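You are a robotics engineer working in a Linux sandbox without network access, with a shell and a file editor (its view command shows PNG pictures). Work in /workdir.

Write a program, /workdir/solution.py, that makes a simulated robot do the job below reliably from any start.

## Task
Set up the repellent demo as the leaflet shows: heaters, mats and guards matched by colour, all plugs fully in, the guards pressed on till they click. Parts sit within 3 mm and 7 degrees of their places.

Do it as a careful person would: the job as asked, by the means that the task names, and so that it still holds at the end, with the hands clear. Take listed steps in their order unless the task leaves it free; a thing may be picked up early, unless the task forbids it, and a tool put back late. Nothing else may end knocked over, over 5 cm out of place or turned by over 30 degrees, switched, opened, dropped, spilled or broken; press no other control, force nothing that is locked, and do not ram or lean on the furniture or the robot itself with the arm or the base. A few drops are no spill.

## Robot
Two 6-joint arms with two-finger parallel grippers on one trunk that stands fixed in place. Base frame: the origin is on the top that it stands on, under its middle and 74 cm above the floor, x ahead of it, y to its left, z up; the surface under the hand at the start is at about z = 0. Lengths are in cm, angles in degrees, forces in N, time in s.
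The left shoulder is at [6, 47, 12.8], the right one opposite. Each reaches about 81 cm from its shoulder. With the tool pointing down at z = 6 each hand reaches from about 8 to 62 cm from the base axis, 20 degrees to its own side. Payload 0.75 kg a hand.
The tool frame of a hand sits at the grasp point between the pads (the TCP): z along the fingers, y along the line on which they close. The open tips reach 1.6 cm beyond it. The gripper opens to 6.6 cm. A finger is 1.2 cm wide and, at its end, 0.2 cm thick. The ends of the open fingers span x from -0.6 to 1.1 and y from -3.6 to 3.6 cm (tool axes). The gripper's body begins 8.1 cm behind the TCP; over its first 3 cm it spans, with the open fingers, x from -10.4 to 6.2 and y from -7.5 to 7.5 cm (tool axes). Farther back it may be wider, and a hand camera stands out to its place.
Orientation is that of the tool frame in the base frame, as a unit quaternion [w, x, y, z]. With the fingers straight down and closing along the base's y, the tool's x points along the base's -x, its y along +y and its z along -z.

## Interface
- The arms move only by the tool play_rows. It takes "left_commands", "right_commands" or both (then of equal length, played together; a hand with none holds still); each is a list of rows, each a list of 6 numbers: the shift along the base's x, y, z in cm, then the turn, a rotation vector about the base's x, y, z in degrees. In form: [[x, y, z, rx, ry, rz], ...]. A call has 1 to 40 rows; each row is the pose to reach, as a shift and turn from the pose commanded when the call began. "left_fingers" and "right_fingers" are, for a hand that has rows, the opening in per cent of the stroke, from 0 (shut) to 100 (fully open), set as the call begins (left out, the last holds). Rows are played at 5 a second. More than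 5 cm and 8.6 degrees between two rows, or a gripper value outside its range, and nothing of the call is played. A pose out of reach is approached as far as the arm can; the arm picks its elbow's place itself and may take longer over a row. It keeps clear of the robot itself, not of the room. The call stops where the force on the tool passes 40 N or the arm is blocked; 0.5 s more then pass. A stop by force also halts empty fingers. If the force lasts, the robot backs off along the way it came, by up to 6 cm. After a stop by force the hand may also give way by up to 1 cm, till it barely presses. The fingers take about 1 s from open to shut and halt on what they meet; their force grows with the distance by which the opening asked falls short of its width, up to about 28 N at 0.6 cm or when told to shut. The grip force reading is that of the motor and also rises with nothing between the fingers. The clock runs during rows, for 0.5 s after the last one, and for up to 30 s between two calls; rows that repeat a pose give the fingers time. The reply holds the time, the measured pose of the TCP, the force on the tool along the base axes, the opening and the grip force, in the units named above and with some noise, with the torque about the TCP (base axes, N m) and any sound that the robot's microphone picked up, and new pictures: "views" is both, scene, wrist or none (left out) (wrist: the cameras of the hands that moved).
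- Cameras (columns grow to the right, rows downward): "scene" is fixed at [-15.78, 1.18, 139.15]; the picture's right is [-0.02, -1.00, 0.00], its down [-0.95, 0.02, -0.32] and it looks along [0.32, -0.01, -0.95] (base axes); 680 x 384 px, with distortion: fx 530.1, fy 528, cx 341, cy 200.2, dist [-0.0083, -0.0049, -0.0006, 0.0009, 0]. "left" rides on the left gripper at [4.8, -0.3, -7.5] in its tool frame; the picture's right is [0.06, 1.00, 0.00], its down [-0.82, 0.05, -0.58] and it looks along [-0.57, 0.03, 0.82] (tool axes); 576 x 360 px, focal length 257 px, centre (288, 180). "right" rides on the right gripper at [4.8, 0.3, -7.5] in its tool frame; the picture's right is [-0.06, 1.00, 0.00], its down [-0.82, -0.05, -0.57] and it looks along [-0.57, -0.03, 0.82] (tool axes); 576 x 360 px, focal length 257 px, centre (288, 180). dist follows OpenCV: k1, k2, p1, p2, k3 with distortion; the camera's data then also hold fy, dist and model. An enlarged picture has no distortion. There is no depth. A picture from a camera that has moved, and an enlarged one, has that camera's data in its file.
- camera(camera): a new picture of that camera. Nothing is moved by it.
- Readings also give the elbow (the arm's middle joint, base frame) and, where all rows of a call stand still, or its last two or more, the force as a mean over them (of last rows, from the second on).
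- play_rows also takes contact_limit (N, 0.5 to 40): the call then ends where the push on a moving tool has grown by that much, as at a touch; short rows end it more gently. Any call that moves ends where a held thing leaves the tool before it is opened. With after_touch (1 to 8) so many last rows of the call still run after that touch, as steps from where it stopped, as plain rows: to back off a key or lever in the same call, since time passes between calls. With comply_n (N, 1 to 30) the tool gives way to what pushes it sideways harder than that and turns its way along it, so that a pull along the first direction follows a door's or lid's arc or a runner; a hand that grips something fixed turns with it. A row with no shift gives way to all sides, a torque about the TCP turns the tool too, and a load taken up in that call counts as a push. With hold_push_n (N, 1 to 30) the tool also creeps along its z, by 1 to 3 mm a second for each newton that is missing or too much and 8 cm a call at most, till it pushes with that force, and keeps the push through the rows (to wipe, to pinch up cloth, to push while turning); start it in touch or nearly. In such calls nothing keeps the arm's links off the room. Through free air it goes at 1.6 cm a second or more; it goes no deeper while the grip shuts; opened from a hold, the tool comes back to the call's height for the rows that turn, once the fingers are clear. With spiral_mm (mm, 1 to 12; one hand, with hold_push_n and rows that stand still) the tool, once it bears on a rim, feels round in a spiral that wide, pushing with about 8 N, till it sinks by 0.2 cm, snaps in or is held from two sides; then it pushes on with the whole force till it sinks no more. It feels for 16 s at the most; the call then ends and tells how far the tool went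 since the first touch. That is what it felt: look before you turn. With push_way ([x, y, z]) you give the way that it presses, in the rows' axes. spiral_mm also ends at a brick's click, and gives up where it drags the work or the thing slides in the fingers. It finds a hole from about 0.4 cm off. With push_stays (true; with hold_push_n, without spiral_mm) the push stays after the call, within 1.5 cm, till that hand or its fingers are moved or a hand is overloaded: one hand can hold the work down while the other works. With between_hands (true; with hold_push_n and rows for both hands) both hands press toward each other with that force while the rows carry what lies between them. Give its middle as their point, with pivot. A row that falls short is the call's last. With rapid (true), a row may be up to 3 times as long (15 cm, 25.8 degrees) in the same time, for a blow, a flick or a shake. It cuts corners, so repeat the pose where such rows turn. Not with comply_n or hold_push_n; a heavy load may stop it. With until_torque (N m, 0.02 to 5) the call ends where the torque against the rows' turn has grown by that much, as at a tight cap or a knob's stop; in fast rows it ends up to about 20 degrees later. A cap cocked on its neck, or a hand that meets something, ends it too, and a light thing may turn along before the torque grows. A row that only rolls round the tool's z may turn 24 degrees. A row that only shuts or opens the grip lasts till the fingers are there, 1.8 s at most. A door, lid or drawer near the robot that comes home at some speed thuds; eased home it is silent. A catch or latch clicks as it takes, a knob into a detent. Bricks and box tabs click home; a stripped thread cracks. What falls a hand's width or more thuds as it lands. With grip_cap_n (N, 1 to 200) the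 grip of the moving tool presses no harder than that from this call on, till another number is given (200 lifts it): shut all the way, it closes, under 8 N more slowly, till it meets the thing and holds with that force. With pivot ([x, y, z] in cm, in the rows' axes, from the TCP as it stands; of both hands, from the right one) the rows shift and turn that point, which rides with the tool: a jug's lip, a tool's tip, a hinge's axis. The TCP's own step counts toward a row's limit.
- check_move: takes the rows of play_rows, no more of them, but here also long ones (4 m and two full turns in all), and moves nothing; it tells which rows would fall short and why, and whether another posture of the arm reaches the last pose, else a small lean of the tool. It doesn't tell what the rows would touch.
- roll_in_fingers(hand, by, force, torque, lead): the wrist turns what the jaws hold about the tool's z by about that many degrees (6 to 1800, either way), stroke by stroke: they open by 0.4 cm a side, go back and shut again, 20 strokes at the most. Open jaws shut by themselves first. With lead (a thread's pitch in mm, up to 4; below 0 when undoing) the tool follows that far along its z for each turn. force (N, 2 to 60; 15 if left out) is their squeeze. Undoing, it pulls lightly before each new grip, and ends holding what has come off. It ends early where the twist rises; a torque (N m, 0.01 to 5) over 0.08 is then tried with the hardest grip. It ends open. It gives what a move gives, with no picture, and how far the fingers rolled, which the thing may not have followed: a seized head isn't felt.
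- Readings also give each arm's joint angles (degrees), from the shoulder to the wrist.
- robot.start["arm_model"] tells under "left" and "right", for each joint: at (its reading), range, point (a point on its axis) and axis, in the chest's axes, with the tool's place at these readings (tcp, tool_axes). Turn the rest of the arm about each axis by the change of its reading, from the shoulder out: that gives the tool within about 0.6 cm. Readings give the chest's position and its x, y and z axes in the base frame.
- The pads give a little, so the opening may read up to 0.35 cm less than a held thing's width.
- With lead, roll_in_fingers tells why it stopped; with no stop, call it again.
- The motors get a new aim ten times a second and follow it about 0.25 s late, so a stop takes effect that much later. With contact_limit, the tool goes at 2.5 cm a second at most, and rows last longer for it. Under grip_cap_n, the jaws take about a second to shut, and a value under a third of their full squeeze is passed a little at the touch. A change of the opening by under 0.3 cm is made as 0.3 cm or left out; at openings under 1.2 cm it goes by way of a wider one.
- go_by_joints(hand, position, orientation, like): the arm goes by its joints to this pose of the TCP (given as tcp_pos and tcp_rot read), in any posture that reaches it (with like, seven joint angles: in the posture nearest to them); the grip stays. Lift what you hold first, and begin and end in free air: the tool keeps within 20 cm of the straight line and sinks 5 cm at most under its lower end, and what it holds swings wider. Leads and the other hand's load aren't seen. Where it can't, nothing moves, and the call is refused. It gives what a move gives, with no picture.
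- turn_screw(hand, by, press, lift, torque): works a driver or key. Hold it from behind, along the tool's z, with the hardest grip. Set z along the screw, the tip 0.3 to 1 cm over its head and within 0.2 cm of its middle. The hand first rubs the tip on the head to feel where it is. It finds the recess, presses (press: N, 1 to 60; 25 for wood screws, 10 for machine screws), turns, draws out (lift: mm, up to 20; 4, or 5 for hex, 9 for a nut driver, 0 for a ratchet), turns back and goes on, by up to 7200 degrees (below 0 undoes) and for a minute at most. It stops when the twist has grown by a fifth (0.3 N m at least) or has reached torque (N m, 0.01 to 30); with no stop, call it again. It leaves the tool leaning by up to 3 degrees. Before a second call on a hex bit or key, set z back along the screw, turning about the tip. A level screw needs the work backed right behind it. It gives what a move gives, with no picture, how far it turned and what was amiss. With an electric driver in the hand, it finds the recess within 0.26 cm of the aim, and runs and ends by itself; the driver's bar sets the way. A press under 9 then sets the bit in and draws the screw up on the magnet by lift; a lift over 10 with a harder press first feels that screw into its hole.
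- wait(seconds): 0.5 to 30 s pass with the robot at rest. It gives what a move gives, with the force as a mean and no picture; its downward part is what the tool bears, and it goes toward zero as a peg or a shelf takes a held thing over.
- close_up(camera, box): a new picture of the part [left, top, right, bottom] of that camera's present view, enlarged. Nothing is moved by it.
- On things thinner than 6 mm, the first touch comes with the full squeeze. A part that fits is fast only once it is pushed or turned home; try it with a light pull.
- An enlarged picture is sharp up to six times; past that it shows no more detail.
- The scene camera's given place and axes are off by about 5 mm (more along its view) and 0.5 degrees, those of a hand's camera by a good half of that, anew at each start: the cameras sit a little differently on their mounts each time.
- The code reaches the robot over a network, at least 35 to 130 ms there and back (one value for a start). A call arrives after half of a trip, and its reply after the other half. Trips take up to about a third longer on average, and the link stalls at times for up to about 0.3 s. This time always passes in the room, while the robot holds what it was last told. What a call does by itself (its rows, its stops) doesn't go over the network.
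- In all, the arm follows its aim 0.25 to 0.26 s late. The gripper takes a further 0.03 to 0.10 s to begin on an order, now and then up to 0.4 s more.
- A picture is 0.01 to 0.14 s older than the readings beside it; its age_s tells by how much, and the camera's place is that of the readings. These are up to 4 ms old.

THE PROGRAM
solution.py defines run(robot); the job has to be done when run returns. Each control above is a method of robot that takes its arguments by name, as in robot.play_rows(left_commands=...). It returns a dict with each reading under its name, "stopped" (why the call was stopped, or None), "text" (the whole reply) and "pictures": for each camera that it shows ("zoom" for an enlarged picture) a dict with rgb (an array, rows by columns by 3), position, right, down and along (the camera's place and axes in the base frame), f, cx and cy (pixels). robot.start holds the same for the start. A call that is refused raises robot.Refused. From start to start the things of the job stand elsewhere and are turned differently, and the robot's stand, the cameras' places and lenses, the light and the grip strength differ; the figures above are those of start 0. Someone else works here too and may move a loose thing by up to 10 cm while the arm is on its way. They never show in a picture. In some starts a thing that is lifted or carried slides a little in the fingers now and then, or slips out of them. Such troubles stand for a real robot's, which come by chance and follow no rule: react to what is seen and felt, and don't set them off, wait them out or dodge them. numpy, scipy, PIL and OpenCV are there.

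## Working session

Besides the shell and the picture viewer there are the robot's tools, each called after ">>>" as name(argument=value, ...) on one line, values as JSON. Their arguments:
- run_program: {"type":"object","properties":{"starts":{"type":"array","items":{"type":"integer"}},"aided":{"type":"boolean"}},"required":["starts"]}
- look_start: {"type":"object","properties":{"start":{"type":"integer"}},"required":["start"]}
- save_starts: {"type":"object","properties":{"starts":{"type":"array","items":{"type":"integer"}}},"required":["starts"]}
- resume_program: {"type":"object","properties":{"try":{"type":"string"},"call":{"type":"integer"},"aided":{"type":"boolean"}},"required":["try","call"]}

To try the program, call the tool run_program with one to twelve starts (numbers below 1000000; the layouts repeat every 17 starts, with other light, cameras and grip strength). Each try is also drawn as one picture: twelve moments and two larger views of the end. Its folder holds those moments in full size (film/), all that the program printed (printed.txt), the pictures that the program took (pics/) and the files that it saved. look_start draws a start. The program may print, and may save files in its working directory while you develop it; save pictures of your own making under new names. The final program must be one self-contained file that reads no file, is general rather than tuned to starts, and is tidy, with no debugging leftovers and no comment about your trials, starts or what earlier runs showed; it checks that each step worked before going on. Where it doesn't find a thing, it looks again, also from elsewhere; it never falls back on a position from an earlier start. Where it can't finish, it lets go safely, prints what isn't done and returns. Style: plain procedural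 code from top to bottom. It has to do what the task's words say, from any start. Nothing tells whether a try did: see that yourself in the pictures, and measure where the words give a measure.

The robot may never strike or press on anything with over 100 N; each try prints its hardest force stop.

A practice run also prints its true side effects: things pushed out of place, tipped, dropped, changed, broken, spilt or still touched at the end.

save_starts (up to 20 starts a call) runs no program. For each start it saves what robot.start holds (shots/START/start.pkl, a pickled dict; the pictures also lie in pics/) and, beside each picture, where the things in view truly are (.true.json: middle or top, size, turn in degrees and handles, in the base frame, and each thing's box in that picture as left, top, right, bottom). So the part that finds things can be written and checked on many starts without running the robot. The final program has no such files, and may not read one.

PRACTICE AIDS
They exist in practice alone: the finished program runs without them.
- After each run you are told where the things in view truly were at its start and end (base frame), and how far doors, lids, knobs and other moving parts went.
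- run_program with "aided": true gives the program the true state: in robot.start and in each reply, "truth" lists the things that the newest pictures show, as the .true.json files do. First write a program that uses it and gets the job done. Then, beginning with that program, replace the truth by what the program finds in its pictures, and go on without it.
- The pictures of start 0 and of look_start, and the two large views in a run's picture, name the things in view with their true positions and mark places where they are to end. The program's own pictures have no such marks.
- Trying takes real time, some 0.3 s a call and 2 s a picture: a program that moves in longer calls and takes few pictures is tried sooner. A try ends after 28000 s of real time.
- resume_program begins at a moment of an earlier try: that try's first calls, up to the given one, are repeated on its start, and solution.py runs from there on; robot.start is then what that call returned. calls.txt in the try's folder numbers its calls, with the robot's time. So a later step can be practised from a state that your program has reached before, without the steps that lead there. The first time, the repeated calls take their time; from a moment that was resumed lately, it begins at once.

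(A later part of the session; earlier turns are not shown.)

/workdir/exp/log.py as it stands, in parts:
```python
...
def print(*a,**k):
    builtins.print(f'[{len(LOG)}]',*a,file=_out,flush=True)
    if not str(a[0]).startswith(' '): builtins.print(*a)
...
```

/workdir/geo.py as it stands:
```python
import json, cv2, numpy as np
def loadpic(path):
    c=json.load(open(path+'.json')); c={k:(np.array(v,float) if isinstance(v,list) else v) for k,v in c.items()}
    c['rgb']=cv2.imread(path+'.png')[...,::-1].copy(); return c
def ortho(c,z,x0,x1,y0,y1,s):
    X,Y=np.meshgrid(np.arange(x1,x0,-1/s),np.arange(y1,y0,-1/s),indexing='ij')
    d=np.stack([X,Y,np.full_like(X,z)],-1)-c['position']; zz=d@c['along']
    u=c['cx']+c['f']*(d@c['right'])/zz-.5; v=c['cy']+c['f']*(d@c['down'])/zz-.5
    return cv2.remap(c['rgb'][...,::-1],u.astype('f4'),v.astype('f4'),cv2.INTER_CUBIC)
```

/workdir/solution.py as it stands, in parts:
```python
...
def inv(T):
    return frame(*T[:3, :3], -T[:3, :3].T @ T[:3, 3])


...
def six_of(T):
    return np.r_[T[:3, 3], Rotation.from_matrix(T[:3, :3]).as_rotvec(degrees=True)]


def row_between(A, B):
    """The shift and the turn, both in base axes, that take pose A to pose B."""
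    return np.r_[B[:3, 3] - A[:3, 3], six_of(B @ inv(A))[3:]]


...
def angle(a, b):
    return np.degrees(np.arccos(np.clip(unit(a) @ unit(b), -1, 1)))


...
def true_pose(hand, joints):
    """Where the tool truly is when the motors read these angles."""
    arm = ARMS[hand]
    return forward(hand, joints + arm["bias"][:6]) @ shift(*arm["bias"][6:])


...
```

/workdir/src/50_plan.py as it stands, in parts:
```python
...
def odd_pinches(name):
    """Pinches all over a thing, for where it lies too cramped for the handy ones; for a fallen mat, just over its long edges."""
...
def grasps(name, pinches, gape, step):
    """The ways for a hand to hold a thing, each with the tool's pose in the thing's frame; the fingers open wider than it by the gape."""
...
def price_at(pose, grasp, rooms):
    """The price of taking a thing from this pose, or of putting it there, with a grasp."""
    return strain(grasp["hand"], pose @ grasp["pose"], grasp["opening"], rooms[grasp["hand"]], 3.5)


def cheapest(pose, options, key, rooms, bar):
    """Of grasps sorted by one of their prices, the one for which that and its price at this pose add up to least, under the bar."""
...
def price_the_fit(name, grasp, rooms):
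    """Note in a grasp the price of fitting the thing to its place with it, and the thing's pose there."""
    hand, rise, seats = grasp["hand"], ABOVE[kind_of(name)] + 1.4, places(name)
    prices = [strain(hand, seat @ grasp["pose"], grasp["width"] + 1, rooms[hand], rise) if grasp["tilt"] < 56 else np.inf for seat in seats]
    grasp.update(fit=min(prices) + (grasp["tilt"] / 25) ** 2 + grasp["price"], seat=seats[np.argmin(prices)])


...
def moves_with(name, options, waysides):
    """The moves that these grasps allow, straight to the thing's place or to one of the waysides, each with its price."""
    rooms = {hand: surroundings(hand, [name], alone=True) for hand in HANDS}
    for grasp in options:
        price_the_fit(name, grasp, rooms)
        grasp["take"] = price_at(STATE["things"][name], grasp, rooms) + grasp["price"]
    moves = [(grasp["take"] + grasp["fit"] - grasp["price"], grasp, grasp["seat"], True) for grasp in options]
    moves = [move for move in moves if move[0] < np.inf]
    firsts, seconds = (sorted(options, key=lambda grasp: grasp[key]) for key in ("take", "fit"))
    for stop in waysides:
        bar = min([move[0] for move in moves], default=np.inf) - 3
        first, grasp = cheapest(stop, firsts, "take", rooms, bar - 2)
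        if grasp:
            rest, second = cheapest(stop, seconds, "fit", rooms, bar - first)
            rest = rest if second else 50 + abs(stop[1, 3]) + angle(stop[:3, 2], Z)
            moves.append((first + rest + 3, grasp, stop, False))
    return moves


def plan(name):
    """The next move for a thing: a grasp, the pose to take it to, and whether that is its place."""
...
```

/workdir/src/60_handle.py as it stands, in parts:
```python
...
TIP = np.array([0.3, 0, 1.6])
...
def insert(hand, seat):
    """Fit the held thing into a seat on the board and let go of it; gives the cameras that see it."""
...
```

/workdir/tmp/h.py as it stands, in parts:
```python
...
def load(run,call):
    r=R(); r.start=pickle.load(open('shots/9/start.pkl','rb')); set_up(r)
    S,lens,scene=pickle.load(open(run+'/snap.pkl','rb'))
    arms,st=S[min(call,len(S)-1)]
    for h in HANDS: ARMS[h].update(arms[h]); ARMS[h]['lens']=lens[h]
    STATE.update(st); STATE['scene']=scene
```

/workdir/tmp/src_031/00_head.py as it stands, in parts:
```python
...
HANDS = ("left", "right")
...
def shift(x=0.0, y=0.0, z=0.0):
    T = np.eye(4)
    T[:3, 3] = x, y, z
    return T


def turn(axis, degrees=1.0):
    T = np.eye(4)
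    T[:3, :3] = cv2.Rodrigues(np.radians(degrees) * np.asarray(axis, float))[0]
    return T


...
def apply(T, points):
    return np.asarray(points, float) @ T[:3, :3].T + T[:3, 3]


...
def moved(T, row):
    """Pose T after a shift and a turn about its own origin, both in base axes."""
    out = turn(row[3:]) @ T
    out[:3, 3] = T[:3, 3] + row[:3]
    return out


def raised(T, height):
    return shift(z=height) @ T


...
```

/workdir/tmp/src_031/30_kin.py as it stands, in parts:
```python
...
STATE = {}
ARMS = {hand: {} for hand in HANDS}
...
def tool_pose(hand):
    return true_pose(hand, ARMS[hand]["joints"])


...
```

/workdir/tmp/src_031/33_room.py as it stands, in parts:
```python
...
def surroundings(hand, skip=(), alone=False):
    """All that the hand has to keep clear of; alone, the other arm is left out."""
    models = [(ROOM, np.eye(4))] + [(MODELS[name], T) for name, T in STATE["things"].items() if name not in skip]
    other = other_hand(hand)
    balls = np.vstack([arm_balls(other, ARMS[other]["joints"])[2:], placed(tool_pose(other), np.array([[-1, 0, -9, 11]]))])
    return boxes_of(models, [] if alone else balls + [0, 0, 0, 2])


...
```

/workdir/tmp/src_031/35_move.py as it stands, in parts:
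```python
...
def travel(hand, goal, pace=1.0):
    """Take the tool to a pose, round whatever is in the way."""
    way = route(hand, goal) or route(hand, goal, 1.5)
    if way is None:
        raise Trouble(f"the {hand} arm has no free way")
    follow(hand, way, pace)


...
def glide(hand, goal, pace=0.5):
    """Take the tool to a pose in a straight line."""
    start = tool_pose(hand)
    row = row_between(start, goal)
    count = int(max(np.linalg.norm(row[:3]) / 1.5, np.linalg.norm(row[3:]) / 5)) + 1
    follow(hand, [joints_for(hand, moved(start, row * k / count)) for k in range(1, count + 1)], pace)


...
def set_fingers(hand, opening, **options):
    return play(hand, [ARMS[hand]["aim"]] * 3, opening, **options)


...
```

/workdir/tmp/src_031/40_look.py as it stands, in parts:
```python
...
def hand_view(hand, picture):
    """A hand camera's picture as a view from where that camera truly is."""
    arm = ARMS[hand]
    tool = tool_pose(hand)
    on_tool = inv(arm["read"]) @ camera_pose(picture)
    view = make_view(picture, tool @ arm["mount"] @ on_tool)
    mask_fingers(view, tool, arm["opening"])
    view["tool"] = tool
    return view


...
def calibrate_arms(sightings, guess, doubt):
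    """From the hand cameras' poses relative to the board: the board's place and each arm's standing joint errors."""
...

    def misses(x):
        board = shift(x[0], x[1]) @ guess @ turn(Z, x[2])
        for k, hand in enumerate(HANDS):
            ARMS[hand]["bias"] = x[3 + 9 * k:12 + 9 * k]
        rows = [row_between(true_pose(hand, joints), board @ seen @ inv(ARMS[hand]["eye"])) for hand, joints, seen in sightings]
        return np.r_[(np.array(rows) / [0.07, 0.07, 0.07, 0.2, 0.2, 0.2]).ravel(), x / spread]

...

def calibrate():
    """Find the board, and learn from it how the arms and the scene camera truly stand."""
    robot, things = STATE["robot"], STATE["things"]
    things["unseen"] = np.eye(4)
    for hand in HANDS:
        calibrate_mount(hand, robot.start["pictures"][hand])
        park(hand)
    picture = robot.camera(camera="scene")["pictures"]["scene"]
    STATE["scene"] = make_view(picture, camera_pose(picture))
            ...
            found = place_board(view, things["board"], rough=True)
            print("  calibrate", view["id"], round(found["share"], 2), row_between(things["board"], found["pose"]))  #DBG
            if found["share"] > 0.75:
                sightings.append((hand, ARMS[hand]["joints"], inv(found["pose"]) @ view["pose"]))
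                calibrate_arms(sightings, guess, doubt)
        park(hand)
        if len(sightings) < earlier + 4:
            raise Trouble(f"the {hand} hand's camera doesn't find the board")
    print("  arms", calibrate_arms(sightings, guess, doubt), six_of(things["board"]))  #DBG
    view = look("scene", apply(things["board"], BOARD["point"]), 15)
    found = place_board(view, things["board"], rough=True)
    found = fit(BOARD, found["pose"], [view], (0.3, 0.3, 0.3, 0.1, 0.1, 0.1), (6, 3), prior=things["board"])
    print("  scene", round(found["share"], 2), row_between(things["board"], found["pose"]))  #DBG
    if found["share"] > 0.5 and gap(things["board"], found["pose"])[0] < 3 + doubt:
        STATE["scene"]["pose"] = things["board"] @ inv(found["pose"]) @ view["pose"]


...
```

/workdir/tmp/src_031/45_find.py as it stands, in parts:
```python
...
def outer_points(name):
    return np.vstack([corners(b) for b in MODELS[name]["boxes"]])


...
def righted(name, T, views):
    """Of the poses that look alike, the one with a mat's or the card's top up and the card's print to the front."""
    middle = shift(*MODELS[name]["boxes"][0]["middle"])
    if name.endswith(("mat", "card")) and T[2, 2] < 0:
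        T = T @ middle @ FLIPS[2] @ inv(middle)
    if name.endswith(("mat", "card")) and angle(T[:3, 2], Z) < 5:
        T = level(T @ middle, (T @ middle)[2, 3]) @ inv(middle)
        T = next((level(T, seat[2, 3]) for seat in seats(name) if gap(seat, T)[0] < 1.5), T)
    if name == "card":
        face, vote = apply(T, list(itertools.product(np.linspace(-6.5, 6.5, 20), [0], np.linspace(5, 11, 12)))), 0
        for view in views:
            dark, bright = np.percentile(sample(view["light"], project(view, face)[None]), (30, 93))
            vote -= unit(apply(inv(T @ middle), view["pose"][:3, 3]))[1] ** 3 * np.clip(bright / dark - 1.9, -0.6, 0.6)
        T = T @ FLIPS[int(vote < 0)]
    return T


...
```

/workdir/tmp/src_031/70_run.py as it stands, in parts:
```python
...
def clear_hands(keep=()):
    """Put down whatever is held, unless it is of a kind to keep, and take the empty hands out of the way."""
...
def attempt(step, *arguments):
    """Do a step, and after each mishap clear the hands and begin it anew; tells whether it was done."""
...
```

```bash
cd /workdir && cat runs/032_start61/trace.txt | cut -c1-200 | head -120
```

```text
[51]   inspect iris mat [16, 17] 0.84 [ 29.33 -16.04   0.52] tilt 1
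[51]  plan iris mat right width 0.3 tilt 60 final False 19.2 call 51
[55]    confirm 18 0.88 [-0.05  0.05  0.17 -0.    0.    0.72]
[58]    confirm 19 0.94 [-0.02  0.06  0.02 -0.    0.03 -0.  ]
[62]    at grasp [-0.1   0.26 -0.13  0.02  0.64 -0.05] [ -7.3 -16.5  12.6]
[63]    closed 0.16 [-0.11  0.22 -0.08 -0.22  0.39 -0.1 ] [ -7.6 -14.6  10.5]
[66]    lifted 0.16 [ 0.6  1.1 -4.8]
[70]     host 20 0.93 609 [ 0.08 -0.07  0.01 -0.11  0.1   0.02]
[70]     post 0.056 [-20.51   6.66  16.25]
[73]     host 21 0.92 466 [ 0.   -0.15  0.12 -0.1   0.2   0.1 ]
[73]     post 0.037 [ 7.54 16.94  7.49]
[76]     host 22 0.75 238 [-0.03 -0.09 -0.2   0.07 -0.11 -0.01]
[76]     held 0.64 187 slid [ 0.02  0.01 -0.37  0.37  2.48  0.1 ] off [-0.3  -0.36  2.52 -3.15  1.07 -0.49]
[86]      lower [-0.09 -0.07 -2.5  -0.16  0.04 -0.05] [1.6 1.1 2.3]
[87]      lower [-0.04 -0.06 -2.43 -0.19  0.23 -0.03] [1.4 1.4 2.6]
[88]      lower [-0.07 -0.07 -2.4  -0.19  0.45 -0.08] [0.3 0.3 2.9]
[89]      lower [ 0.   -0.04 -2.29 -0.25  0.39 -0.11] [0.9 0.5 2.7]
[90]      lower [ 0.   -0.   -2.05 -0.3   0.38  0.09] [ 1.1 -0.4  3.2]
[91]      lower [-0.02 -0.05 -1.9  -0.29  0.3   0.24] [ 0.2 -1.4  3.2]
[92]      lower [-0.04 -0.03 -1.73 -0.22  0.41 -0.07] [-0.8 -0.1  3.2]
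[93]      lower [-0.02 -0.03 -1.57 -0.27  0.48 -0.01] [0.2 0.2 2.4]
[94]      lower [-0.01 -0.01 -1.43 -0.13  0.48 -0.01] [-0.4  0.6  3.3]
[95]      lower [-0.   -0.01 -1.33 -0.26  0.41  0.15] [1.  0.8 2.6]
[96]      lower [-0.01 -0.01 -1.18 -0.29  0.46  0.09] [1.7 1.5 4.7]
[97]      lower [ 0.01 -0.02 -1.09 -0.29  0.46  0.09] [0.6 0.6 3.8]
[98]      lower [-0.02 -0.01 -0.93 -0.34  0.45  0.29] [1.2 1.2 4.6]
[99]      lower [ 0.02 -0.04 -0.74 -0.27  0.38  0.25] [ 1.1 -1.1  2.9]
[100]      lower [-0.04 -0.05 -0.46 -0.25  0.48  0.13] [1.1 1.8 2.9]
[101]      lower [-0.05 -0.03 -0.23 -0.24  0.49  0.15] [0.  1.6 2.2]
[102]      lower [-0.06 -0.05 -0.23 -0.41  0.45  0.22] [-0.2  0.4  4.3]
[103]      lower [-0.06 -0.06 -0.22 -0.7   0.53  0.27] [0.4 0.4 5.8]
[104]      lower [-0.06 -0.08 -0.22 -0.98  0.62  0.32] [-0.9 -3.6  9.2]
[105]      lower [-0.07 -0.09 -0.22 -1.01  0.5   0.35] [-1.8 -4.  10.8]
[107]     host 23 0.86 203 [ 0.1  -0.03 -0.03 -0.19  0.05  0.01]
[109]     host 24 0.73 229 [-0.04 -0.07 -0.2   0.09 -0.13 -0.04]
[109]     held 0.72 33 slid [0.26 0.02 0.09 0.02 1.1  0.09] off [ 0.04 -0.04 -0.03  0.1  -0.31 -0.15]
[110]      push 15 0.0 [-0.6  1.2 13.5] None
[118]   inspect iris mat [25] 0.85 [ 32.17 -11.86   6.09] tilt 1
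[118]  plan iris mat right width 0.3 tilt 10 final True 2.4 call 118
[122]    confirm 26 0.91 [ 0.01  0.42 -0.07 -0.   -0.    0.13]
[125]    confirm 27 0.96 [ 0.04 -0.18  0.09 -0.   -0.02 -0.6 ]
[136]    at grasp [ 0.01 -0.04 -0.01  0.11  0.17 -0.21] [1.3 0.7 1.8]
[137]    closed 0.16 [ 0.03 -0.02  0.03  0.11  0.17 -0.21] [1.4 2.  6. ]
[140]    lifted 0.16 [ 0.6  1.1 -4.6]
[145]     host 28 0.84 335 [ 0.07 -0.13 -0.1  -0.03 -0.23 -0.06]
[145]     post 0.042 [-21.43  -2.25  27.58]
[148]     host 29 0.9 808 [-0.05 -0.13  0.08 -0.3   0.18  0.16]
[148]     post 0.034 [10.18 22.87 10.11]
[152]     host 30 0.75 654 [-0.16 -0.05 -0.18  0.13  0.06 -0.21]
[152]     held 0.82 175 slid [-0.07  0.01 -0.35  0.09  1.57  0.54] off [-0.24 -0.21  3.38  0.66  0.57 -0.24]
[164]      lower [-0.02 -0.   -2.29  0.32 -0.06 -0.03] [3.6 6.9 3.6]
[165]      lower [ 0.    0.06 -1.97  0.48 -0.06 -0.  ] [4.8 7.9 1.3]
[166]      lower [-0.04 -0.01 -1.86  0.4   0.02  0.01] [3.6 7.9 4.3]
[167]      lower [-0.05 -0.04 -1.85  0.32 -0.06  0.01] [3.  4.6 2.7]
[168]      lower [-0.04 -0.02 -1.73  0.32 -0.06  0.02] [3.  6.7 2.4]
[169]      lower [-0.01  0.   -1.4   0.4   0.    0.22] [3.8 8.  2.7]
[170]      lower [-0.02  0.   -1.21  0.4   0.    0.24] [3.4 6.9 2.5]
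[171]      lower [-0.02  0.01 -1.14  0.4   0.    0.25] [3.1 6.1 3.3]
[172]      lower [ 0.01 -0.02 -0.8   0.32 -0.08  0.27] [5.1 9.9 2.8]
[173]      lower [ 0.    0.01 -0.7   0.32 -0.06  0.12] [2.6 6.2 2.7]
[174]      lower [ 0.    0.01 -0.65  0.32 -0.06  0.12] [3.2 6.4 3. ]
[175]      lower [ 0.02  0.02 -0.45  0.32 -0.08  0.31] [3.4 9.8 3.5]
[176]      lower [ 0.02  0.02 -0.44  0.32 -0.08  0.31] [1.2 1.8 1.1]
[177]      lower [ 0.05  0.   -0.15  0.33 -0.08  0.33] [ 5.1 10.4  2.1]
[178]      lower [ 0.05 -0.01 -0.1   0.16 -0.08  0.34] [ 5.1 10.5  8.9]
[179]      lower [ 0.05 -0.01 -0.11  0.   -0.07  0.35] [4.6 8.7 9.4]
[180]      lower [ 0.04 -0.01 -0.11  0.   -0.07  0.35] [ 3.8  8.3 10.6]
[182]     host 31 0.8 241 [ 0.12 -0.13 -0.13 -0.1   0.   -0.03]
[184]     host 32 0.72 603 [-0.18 -0.02 -0.18  0.12  0.1  -0.22]
[184]     held 0.77 29 slid [-0.1   0.04 -0.01 -0.01 -0.17  0.02] off [-0.02 -0.06  0.14  0.05 -0.5   0.1 ]
[185]      push 14 0.0 [ 2.7  5.7 14.4] None
[190]     host 33 0.79 390 [ 0.11 -0.13 -0.1  -0.08 -0.06 -0.09]
[192]     host 34 0.73 613 [-0.18 -0.06 -0.18  0.1   0.06 -0.22]
[192]   seated iris mat 0.86 [-0.    0.03 -0.03  0.04  0.47 -1.08] False
[192] True
```

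View /workdir/runs/032_start61/film.png

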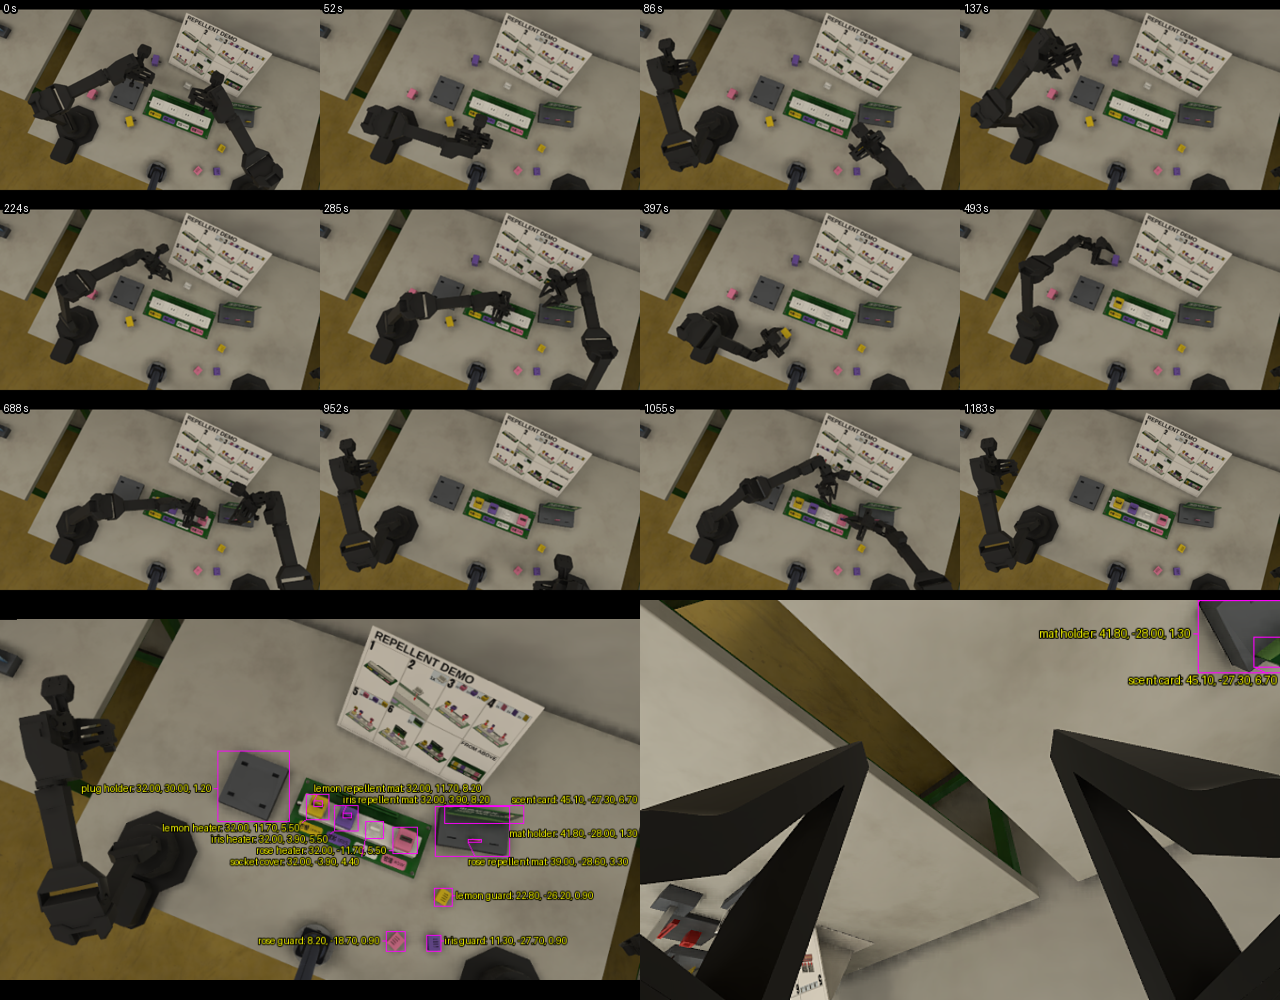

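```bash
cd /workdir && cat > exp/r4.py <<'EOF'

def resumed(robot):
    name="iris mat"; hand=[h for h in HANDS if ARMS[h]["load"]][0]
    STATE.setdefault("heard","")
    glide(hand, raised(tool_pose(hand), 3))
    T=tool_pose(hand); T=moved(T,np.r_[20-T[0,3],-12-T[1,3],9-T[2,3],0,0,0])
    travel(hand,T)
    glide(hand,T@turn(X,30))
    set_fingers(hand,2); set_fingers(hand,0)
    clear_hands()
    print(attempt(place, name))
    attempt(clear_hands)
EOF
./py mkresume.py runs/030_start61 551 exp/r4.py
```

```text
1972 solution.py
['cover', 'lemon heater', 'iris heater', 'rose heater', 'lemon mat']
```

>>> resume_program(try="030_start61", call=551)

```text
start 61: the program ran to its end; ended at 1116 s after 102 calls; force stops 0; side effects: none; picture: runs/033_start61/film.png
truly, at the start (base frame, cm): lemon repellent mat middle [40.3, -34.0, 3.3], turned -78.0 degrees; iris repellent mat middle [37.9, -23.3, 3.3], turned -78.0 degrees; rose repellent mat middle [39.1, -28.6, 3.3], turned -78.0 degrees; scent card middle [45.2, -27.3, 6.7], turned -78.0 degrees; lemon heater middle [18.4, 21.8, 2.2], turned -53.0 degrees; lemon guard middle [22.8, -26.2, 0.9], turned -11.0 degrees; iris heater middle [54.5, 22.1, 2.2], turned -81.0 degrees; iris guard middle [11.3, -27.7, 0.9], turned 23.0 degrees; rose heater middle [24.4, 46.8, 2.2], turned 86.0 degrees; rose guard middle [8.2, -18.7, 0.9], turned 156.0 degrees; socket cover middle [47.6, 1.2, 1.8], turned -97.0 degrees; plug holder middle [32.0, 30.0, 1.2], turned -90.0 degrees; mat holder middle [41.8, -28.0, 1.3], turned -78.0 degrees; leaflet middle [63.7, -6.2, 13.3], turned -97.0 degrees
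truly, at the end (base frame, cm): lemon repellent mat middle [32.0, 11.7, 8.2], turned -90.0 degrees; iris repellent mat middle [21.9, -15.3, 0.1], turned 26.0 degrees; rose repellent mat middle [39.0, -28.6, 3.3], turned -78.0 degrees; scent card middle [45.1, -27.3, 6.7], turned -78.0 degrees; lemon heater middle [32.0, 11.7, 5.5], turned 90.0 degrees; lemon guard middle [22.8, -26.2, 0.9], turned -11.0 degrees; iris heater middle [32.0, 3.9, 5.5], turned 90.0 degrees; iris guard middle [11.3, -27.7, 0.9], turned 23.0 degrees; rose heater middle [32.0, -11.7, 5.5], turned 90.0 degrees; rose guard middle [8.2, -18.7, 0.9], turned 156.0 degrees; socket cover middle [32.0, -3.9, 4.4], turned -90.0 degrees; plug holder middle [32.0, 30.0, 1.2], turned -90.0 degrees; mat holder middle [41.8, -28.0, 1.3], turned -78.0 degrees
Trouble: there is no way to take the iris mat.
Trouble: there is no way to take the iris mat.
Trouble: there is no way to take the iris mat.
Trouble: there is no way to take the iris mat.
Trouble: there is no way to take the iris mat.
Trouble: there is no way to take the iris mat.
Trouble: there is no way to take the iris mat.
False
```

```bash
cd /workdir && cat runs/033_start61/trace.txt | cut -c1-200 | head -40; cat tmp/h.py; cat dev.py | head -60
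```

```text
[52]   inspect iris mat [16, 17] 0.84 [ 22.89 -16.59  -0.26] tilt 90
[52] Trouble: there is no way to take the iris mat.
[60]   inspect iris mat [18, 19] 0.84 [ 21.36 -13.46  -0.25] tilt 90
[60] Trouble: there is no way to take the iris mat.
[68]   inspect iris mat [20, 21] 0.84 [ 22.89 -16.58  -0.24] tilt 90
[68] Trouble: there is no way to take the iris mat.
[76]   inspect iris mat [22, 23] 0.85 [ 21.36 -13.43  -0.28] tilt 90
[76] Trouble: there is no way to take the iris mat.
[84]   inspect iris mat [24, 25] 0.84 [ 21.34 -13.45  -0.28] tilt 90
[84] Trouble: there is no way to take the iris mat.
[92]   inspect iris mat [26, 27] 0.85 [ 21.34 -13.41  -0.31] tilt 90
[92] Trouble: there is no way to take the iris mat.
[100]   inspect iris mat [28, 29] 0.84 [ 21.35 -13.45  -0.27] tilt 90
[100] Trouble: there is no way to take the iris mat.
[100] False
from dev import *
class R: pass
def load(run,call):
    r=R(); r.start=pickle.load(open('shots/9/start.pkl','rb')); set_up(r)
    S,lens,scene=pickle.load(open(run+'/snap.pkl','rb'))
    arms,st=S[min(call,len(S)-1)]
    for h in HANDS: ARMS[h].update(arms[h]); ARMS[h]['lens']=lens[h]
    STATE.update(st); STATE['scene']=scene
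import json, glob, pickle, sys, time
for _f in sorted(glob.glob('/workdir/src/*.py')): exec(compile(open(_f).read(),_f,'exec'))
from geo import loadpic
from mont import mont
np.set_printoptions(precision=2,suppress=True,linewidth=200)
def lv(path):
    p=loadpic(path); return make_view(p,camera_pose(p))
def draw(view,items,s=2,crop=None):
    im=cv2.resize(np.clip(view['rgb'][...,::-1]*140,0,255).astype('u1'),None,fx=s,fy=s,interpolation=cv2.INTER_CUBIC)
    b=cv2.resize(view['blind'],None,fx=s,fy=s,interpolation=cv2.INTER_NEAREST)>0
    im[b,0]=np.minimum(im[b,0].astype(int)+60,255)
    allp=[]
    for it in items:
        m,T=it[:2]; e=visible_edges(m,T,view,it[2] if len(it)>2 else ())
        if not len(e['index']): continue
        off,sc=edge_scores(m,e,view,3); f=(np.minimum(sc/.4,1)/(1+(off/1.3)**4)).max(1)
        for p,q in zip(e['pixel'],f):
            cv2.circle(im,tuple(np.round(((p+.5)*s-.5)*16).astype(int)),16,(0,255,0) if q>.5 else (0,0,255),-1,cv2.LINE_AA,4)
        allp.append(e['pixel'])
    if crop and allp:
        a=np.vstack(allp)*s; c=(a.max(0)+a.min(0))/2; h=max((a.max(0)-a.min(0)).max()/2*crop,20)
        im=cv2.getRectSubPix(im,(int(2*h),int(2*h)),tuple(c))
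    return im
def bundle(build,par,free,obs,iters=6,slack=(5,5,5,20,20,20),reach=4):
    """obs: list of [T,view]; jointly refines poses and named parameters"""
    par=dict(par)
    for it in range(iters):
        m=build(par); H=np.eye(len(free))/.3**2; g=np.zeros(len(free)); res=[]
        ms=[build({**par,k:par[k]+1e-4}) for k in free]
        for o in obs:
            T,v=o[:2]; r=fit(m,T,[v],slack,(reach,3),o[2] if len(o)>2 else ()); T=o[0]=r['pose']
            e=visible_edges(m,T,v,o[2] if len(o)>2 else ()); off,sc=edge_scores(m,e,v,reach); w=max(1.,reach*.7**(it+1))
            me=sc**2/(1+(off/w)**2)**2; b=me.argmax(1); rows=np.arange(len(b)); W=me[rows,b]; d=off[rows,b]; i=e['index']
            D=np.zeros((len(i),len(free)))
            for j,m2 in enumerate(ms):
                if m2['point'].shape!=m['point'].shape: continue
                D[:,j]=(((m2['point'][i]-m['point'][i])*e['slope'][:,:3]).sum(1)+(m2['radius'][i]-m['radius'][i])*np.linalg.norm(e['slope'][:,:3],axis=1))/1e-4
            J=e['slope']; A=J.T@(W[:,None]*J)+np.diag(1/np.square(slack)); B=J.T@(W[:,None]*D); Ai=np.linalg.inv(A)
            H+=D.T@(W[:,None]*D)-B.T@Ai@B; g+=D.T@(W*d)-B.T@Ai@(J.T@(W*d)); res.append((r['share'],np.sqrt((W*d*d).sum()/(W.sum()+1e-9))))
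        dx=np.linalg.solve(H,g)
        for k,x in zip(free,dx): par[k]+=x
    sd=np.sqrt(np.diag(np.linalg.inv(H)))
    print(' '.join(f'{k}={par[k]:.3f}({s:.3f})' for k,s in zip(free,sd))); print('share,rms',np.array(res).T)
    return par
def rp(r,h):
    q=r[h+'_tcp_rot']; T=shift(*r[h+'_tcp_pos']); T[:3,:3]=Rotation.from_quat([q[1],q[2],q[3],q[0]]).as_matrix(); return T
def reload_view(v):
    w=make_view(dict(rgb=np.clip(v['rgb'].astype('f4')*120,0,255),f=v['focal'][0],cx=v['centre'][0]+.5,cy=v['centre'][1]+.5),v['pose']); w['blind']=v['blind']; w['tool']=v.get('tool'); return w
def shots(run):
    S,tr,b=pickle.load(open(run+'/shots.pkl','rb')); return [(t,reload_view(v)) for t,h,v in S],tr,b
def views(run): return pickle.load(open(run+'/views.pkl','rb'))
def getview(d):
    v=make_view({**d['pic'],'rgb':cv2.imdecode(d['pic']['rgb'],1)},d['pose']); v['cam']='scene'
    for h,a in d['arms'].items():
        ARMS[h].update(a)
    for h,a in d['arms'].items():
        if np.linalg.norm(tool_pose(h)[:3,3]-d['pose'][:3,3])<11: mask_fingers(v,tool_pose(h),a['opening']); v['tool']=tool_pose(h); v['cam']=h
    STATE['things']=dict(d['things']); v['robot']=robot_balls(v['cam']); return v
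def truth(run):
    out={}
```

```bash
cd /workdir && cat > tmp/t35.py <<'EOF'
import sys; sys.path.insert(0,'tmp')
from h import *
load('runs/033_start61',52)
name='iris mat'; T=STATE['things'][name]; print(T)
T=T.copy(); T[2,3]=0.15; STATE['things'][name]=T
g=grasps(name,odd_pinches(name),1.0,10); print(len(g), sorted(set(round(x['tilt']) for x in g)))
rooms = {hand: surroundings(hand, [name], alone=True) for hand in HANDS}
for x in g:
    p=price_at(T,x,rooms)
    if p<np.inf:
        price_the_fit(name,x,rooms); print(x['hand'],round(x['tilt']),round(p,1),x['fit'],(T@x['pose']@shift(*TIP))[:3,3])
try: print(plan(name))
except Exception as e: print(e)
EOF
./py tmp/t35.py
```

```text
[[  0.9   -0.     0.44  21.35]
 [  0.44   0.01  -0.9  -13.44]
 [ -0.     1.     0.01  -0.28]
 [  0.     0.     0.     1.  ]]
288 [0, 10, 20, 30, 40, 50, 60, 70, 80, 90, 100, 110, 120, 130, 140, 150, 160, 170, 180]
right 140 2.4 inf [ 22.77 -16.34   0.68]
left 130 2.5 inf [ 22.75 -16.31   0.64]
right 130 2.2 inf [ 22.75 -16.31   0.64]
left 130 2.8 inf [ 22.75 -16.31   0.64]
right 130 2.4 inf [ 22.75 -16.31   0.64]
left 120 2.6 inf [ 22.73 -16.27   0.61]
right 120 2.5 inf [ 22.73 -16.27   0.61]
left 120 2.8 inf [ 22.73 -16.27   0.61]
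right 120 2.4 inf [ 22.73 -16.27   0.61]
right 110 2.6 inf [ 22.71 -16.23   0.59]
left 110 5.0 inf [ 22.71 -16.23   0.59]
right 110 2.6 inf [ 22.71 -16.23   0.59]
right 100 2.7 inf [ 22.69 -16.18   0.57]
right 100 2.8 inf [ 22.69 -16.18   0.57]
right 90 2.7 inf [ 22.67 -16.13   0.57]
right 90 2.8 inf [ 22.67 -16.13   0.57]
right 80 3.4 inf [ 22.64 -16.09   0.57]
right 80 3.1 inf [ 22.64 -16.09   0.57]
right 70 4.5 inf [ 22.62 -16.04   0.59]
there is no way to take the iris mat
```

```bash
cd /workdir && python3 - <<'EOF'
p='src/45_find.py'; s=open(p).read()
s=s.replace('''    if name == "card":
        face, vote''','''    if name.endswith("mat"):
        T = raised(T, max(-apply(T, outer_points(name))[:, 2].min(), 0))
    if name == "card":
        face, vote''')
open(p,'w').write(s)
EOF
./py mkresume.py runs/030_start61 551 exp/r4.py
```

```text
1974 solution.py
['cover', 'lemon heater', 'iris heater', 'rose heater', 'lemon mat']
```

>>> resume_program(try="030_start61", call=551)

```text
start 61: the program ran to its end; ended at 1109 s after 142 calls; force stops 0; side effects: none; picture: runs/034_start61/film.png
truly, at the start (base frame, cm): lemon repellent mat middle [40.3, -34.0, 3.3], turned -78.0 degrees; iris repellent mat middle [37.9, -23.3, 3.3], turned -78.0 degrees; rose repellent mat middle [39.1, -28.6, 3.3], turned -78.0 degrees; scent card middle [45.2, -27.3, 6.7], turned -78.0 degrees; lemon heater middle [18.4, 21.8, 2.2], turned -53.0 degrees; lemon guard middle [22.8, -26.2, 0.9], turned -11.0 degrees; iris heater middle [54.5, 22.1, 2.2], turned -81.0 degrees; iris guard middle [11.3, -27.7, 0.9], turned 23.0 degrees; rose heater middle [24.4, 46.8, 2.2], turned 86.0 degrees; rose guard middle [8.2, -18.7, 0.9], turned 156.0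 degrees; socket cover middle [47.6, 1.2, 1.8], turned -97.0 degrees; plug holder middle [32.0, 30.0, 1.2], turned -90.0 degrees; mat holder middle [41.8, -28.0, 1.3], turned -78.0 degrees; leaflet middle [63.7, -6.2, 13.3], turned -97.0 degrees
truly, at the end (base frame, cm): lemon repellent mat middle [32.0, 11.7, 8.2], turned -90.0 degrees; iris repellent mat middle [32.0, 3.9, 8.2], turned 90.0 degrees; rose repellent mat middle [39.0, -28.6, 3.3], turned -78.0 degrees; scent card middle [45.1, -27.3, 6.7], turned -78.0 degrees; lemon heater middle [32.0, 11.7, 5.5], turned 90.0 degrees; lemon guard middle [22.8, -26.2, 0.9], turned -11.0 degrees; iris heater middle [32.0, 3.9, 5.5], turned 90.0 degrees; iris guard middle [11.3, -27.7, 0.9], turned 23.0 degrees; rose heater middle [32.0, -11.7, 5.5], turned 90.0 degrees; rose guard middle [8.2, -18.7, 0.9], turned 156.0 degrees; socket cover middle [32.0, -3.9, 4.4], turned -90.0 degrees; plug holder middle [32.0, 30.0, 1.2], turned -90.0 degrees; mat holder middle [41.8, -28.0, 1.3], turned -78.0 degrees
True
```

```bash
cd /workdir && cat runs/034_start61/trace.txt | cut -c1-200 | grep -v lower | head -60
```

```text
[52]   inspect iris mat [16, 17] 0.81 [ 20.45 -10.67  -0.3 ] tilt 89
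[52]  plan iris mat right width 2.2 tilt 50 final True 15.3 call 52
[56]    confirm 18 0.85 [ 0.19 -0.17 -0.19  0.86  0.2  -0.08]
[59]    confirm 19 0.85 [-0.04 -0.03 -0.02  0.01 -0.17 -0.02]
[69]    at grasp [-0.08  0.02 -0.13 -0.23  0.04 -0.08] [-0.7 -1.4  0.9]
[77]    closed 2.09 [ 0.31  0.01  0.15 -0.29  0.04 -0.24] [-2.2  0.8 12. ]
[80]    lifted 2.09 [ 1.8  7.4 -3.1]
[85]     host 20 0.94 450 [ 0.01 -0.17 -0.16 -0.1   0.33 -0.12]
[85]     post 0.039 [12.35 11.12 21.28]
[88]     host 21 0.73 571 [-0.11 -0.   -0.05  0.14 -0.46  0.09]
[88]     post 0.032 [-11.37  25.54  21.06]
[91]     host 22 0.88 703 [-0.05 -0.09  0.06  0.12  0.23  0.04]
[91]     held 0.63 177 slid [-0.12  0.12  0.06 -0.06 -3.01  0.18] off [-0.32 -0.13  2.46 -1.01  3.13  0.52]
[129]     host 23 0.93 380 [ 0.02 -0.14 -0.17 -0.13  0.33 -0.09]
[131]     host 24 0.82 632 [-0.05 -0.11  0.04  0.12  0.28  0.06]
[131]     held 0.63 35 slid [-0.03  0.13 -0.08 -0.01 -0.68  0.03] off [ 0.08  0.04  0.03  1.28 -0.83  0.5 ]
[136]     host 25 0.94 441 [-0.01 -0.15 -0.19 -0.17  0.38 -0.15]
[138]     host 26 0.91 750 [-0.06 -0.11  0.04  0.12  0.23  0.02]
[138]   seated iris mat 0.73 [ 0.01  0.04  0.   -0.16  0.05  0.62] False
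[138] True
```

```bash
cd /workdir && cp -r src tmp/src_034 && python3 - <<'EOF'
p='src/40_look.py'; s=open(p).read()
old=s[s.index("    def misses(x):\n        board = shift"):s.index("def calibrate():")]
new='''    def adopt(x):
        STATE["things"]["board"] = shift(x[0], x[1]) @ guess @ turn(Z, x[2])
        for k, hand in enumerate(HANDS):
            ARMS[hand]["bias"] = x[3 + 9 * k:12 + 9 * k]

    def misses(x):
        adopt(x)
        board = STATE["things"]["board"]
        rows = [row_between(true_pose(hand, joints), board @ seen @ inv(ARMS[hand]["eye"])) for hand, joints, seen in sightings]
        return np.r_[(np.array(rows) / [0.07, 0.07, 0.07, 0.2, 0.2, 0.2]).ravel(), x / spread]

    adopt(least_squares(misses, np.zeros(21), loss="soft_l1", x_scale=spread).x)


'''
s=s.replace(old,new)
s=s.replace('''    print("  arms", calibrate_arms(sightings, guess, doubt), six_of(things["board"]))  #DBG\n''','''    print("  arms", six_of(things["board"]))  #DBG\n''')
s=s.replace('''    view["tool"] = tool\n''','')
open(p,'w').write(s)
p='src/50_plan.py'; s=open(p).read()
s=s.replace('''            rest, second = cheapest(stop, seconds, "fit", rooms, bar - first)
            rest = rest if second else 50 + abs(stop[1, 3]) + angle(stop[:3, 2], Z)
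            moves.append((first + rest + 3, grasp, stop, False))''','''            second, regrasp = cheapest(stop, seconds, "fit", rooms, bar - first)
            second = second if regrasp else 50 + abs(stop[1, 3]) + angle(stop[:3, 2], Z)
            moves.append((first + second + 3, grasp, stop, False))''')
open(p,'w').write(s)
EOF
./build final && python3 - <<'EOF'
import ast,re,collections
s=open('/workdir/solution.py').read(); t=ast.parse(s)
loads=collections.Counter(n.id for n in ast.walk(t) if isinstance(n,ast.Name) and isinstance(n.ctx,ast.Load))
for n in t.body:
    if isinstance(n,ast.FunctionDef) and not loads[n.name]: print('unused fn',n.name)
    if isinstance(n,ast.Assign):
        for x in ast.walk(n.targets[0]):
            if isinstance(x,ast.Name) and not loads[x.id]: print('unused const',x.id)
tops={n.name for n in t.body if isinstance(n,ast.FunctionDef)}
for f in ast.walk(t):
    if isinstance(f,ast.FunctionDef):
        st={n.id for n in ast.walk(f) if isinstance(n,ast.Name) and isinstance(n.ctx,ast.Store)}|{a.arg for a in f.args.args}
        ld={n.id for n in ast.walk(f) if isinstance(n,ast.Name) and isinstance(n.ctx,ast.Load)}
        if st-ld-{'_'}: print('unused local',f.name,st-ld-{'_'})
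        if st&tops: print('shadow',f.name,st&tops)
keys=collections.Counter(re.findall(r'"([a-z_ ]+)"',s)); print([k for k,v in keys.items() if v==1])
print([ (i+1,len(l)) for i,l in enumerate(s.split('\n')) if len(l)>140])
EOF
```

```text
1906 solution.py
unused fn wrap
unused const DOWN
unused fn run
shadow mask_fingers {'corners'}
shadow shadowed {'enter'}
shadow visible_edges {'sight'}
unused local slide {'offsets'}
shadow blotches {'places'}
shadow seats {'place', 'places'}
shadow inspect {'sight'}
shadow price_the_fit {'seats'}
[' heater', ' mat', ' guard', 'fy', 'cx', 'cy', 'down', 'position', 'about', '_tcp_rot', '_gripper_width', '_ft_force', 'click', 'arm_model', 'tcp', 'chest position', '_fingers', '_commands', 'text', 'mount', 'zoom', 'lens', 'mount_share', 'seat', 'origin', ' if missing else ']
[(837, 145), (1079, 143), (1310, 147), (1349, 142), (1401, 147), (1403, 142), (1405, 147), (1583, 142), (1645, 141)]
```

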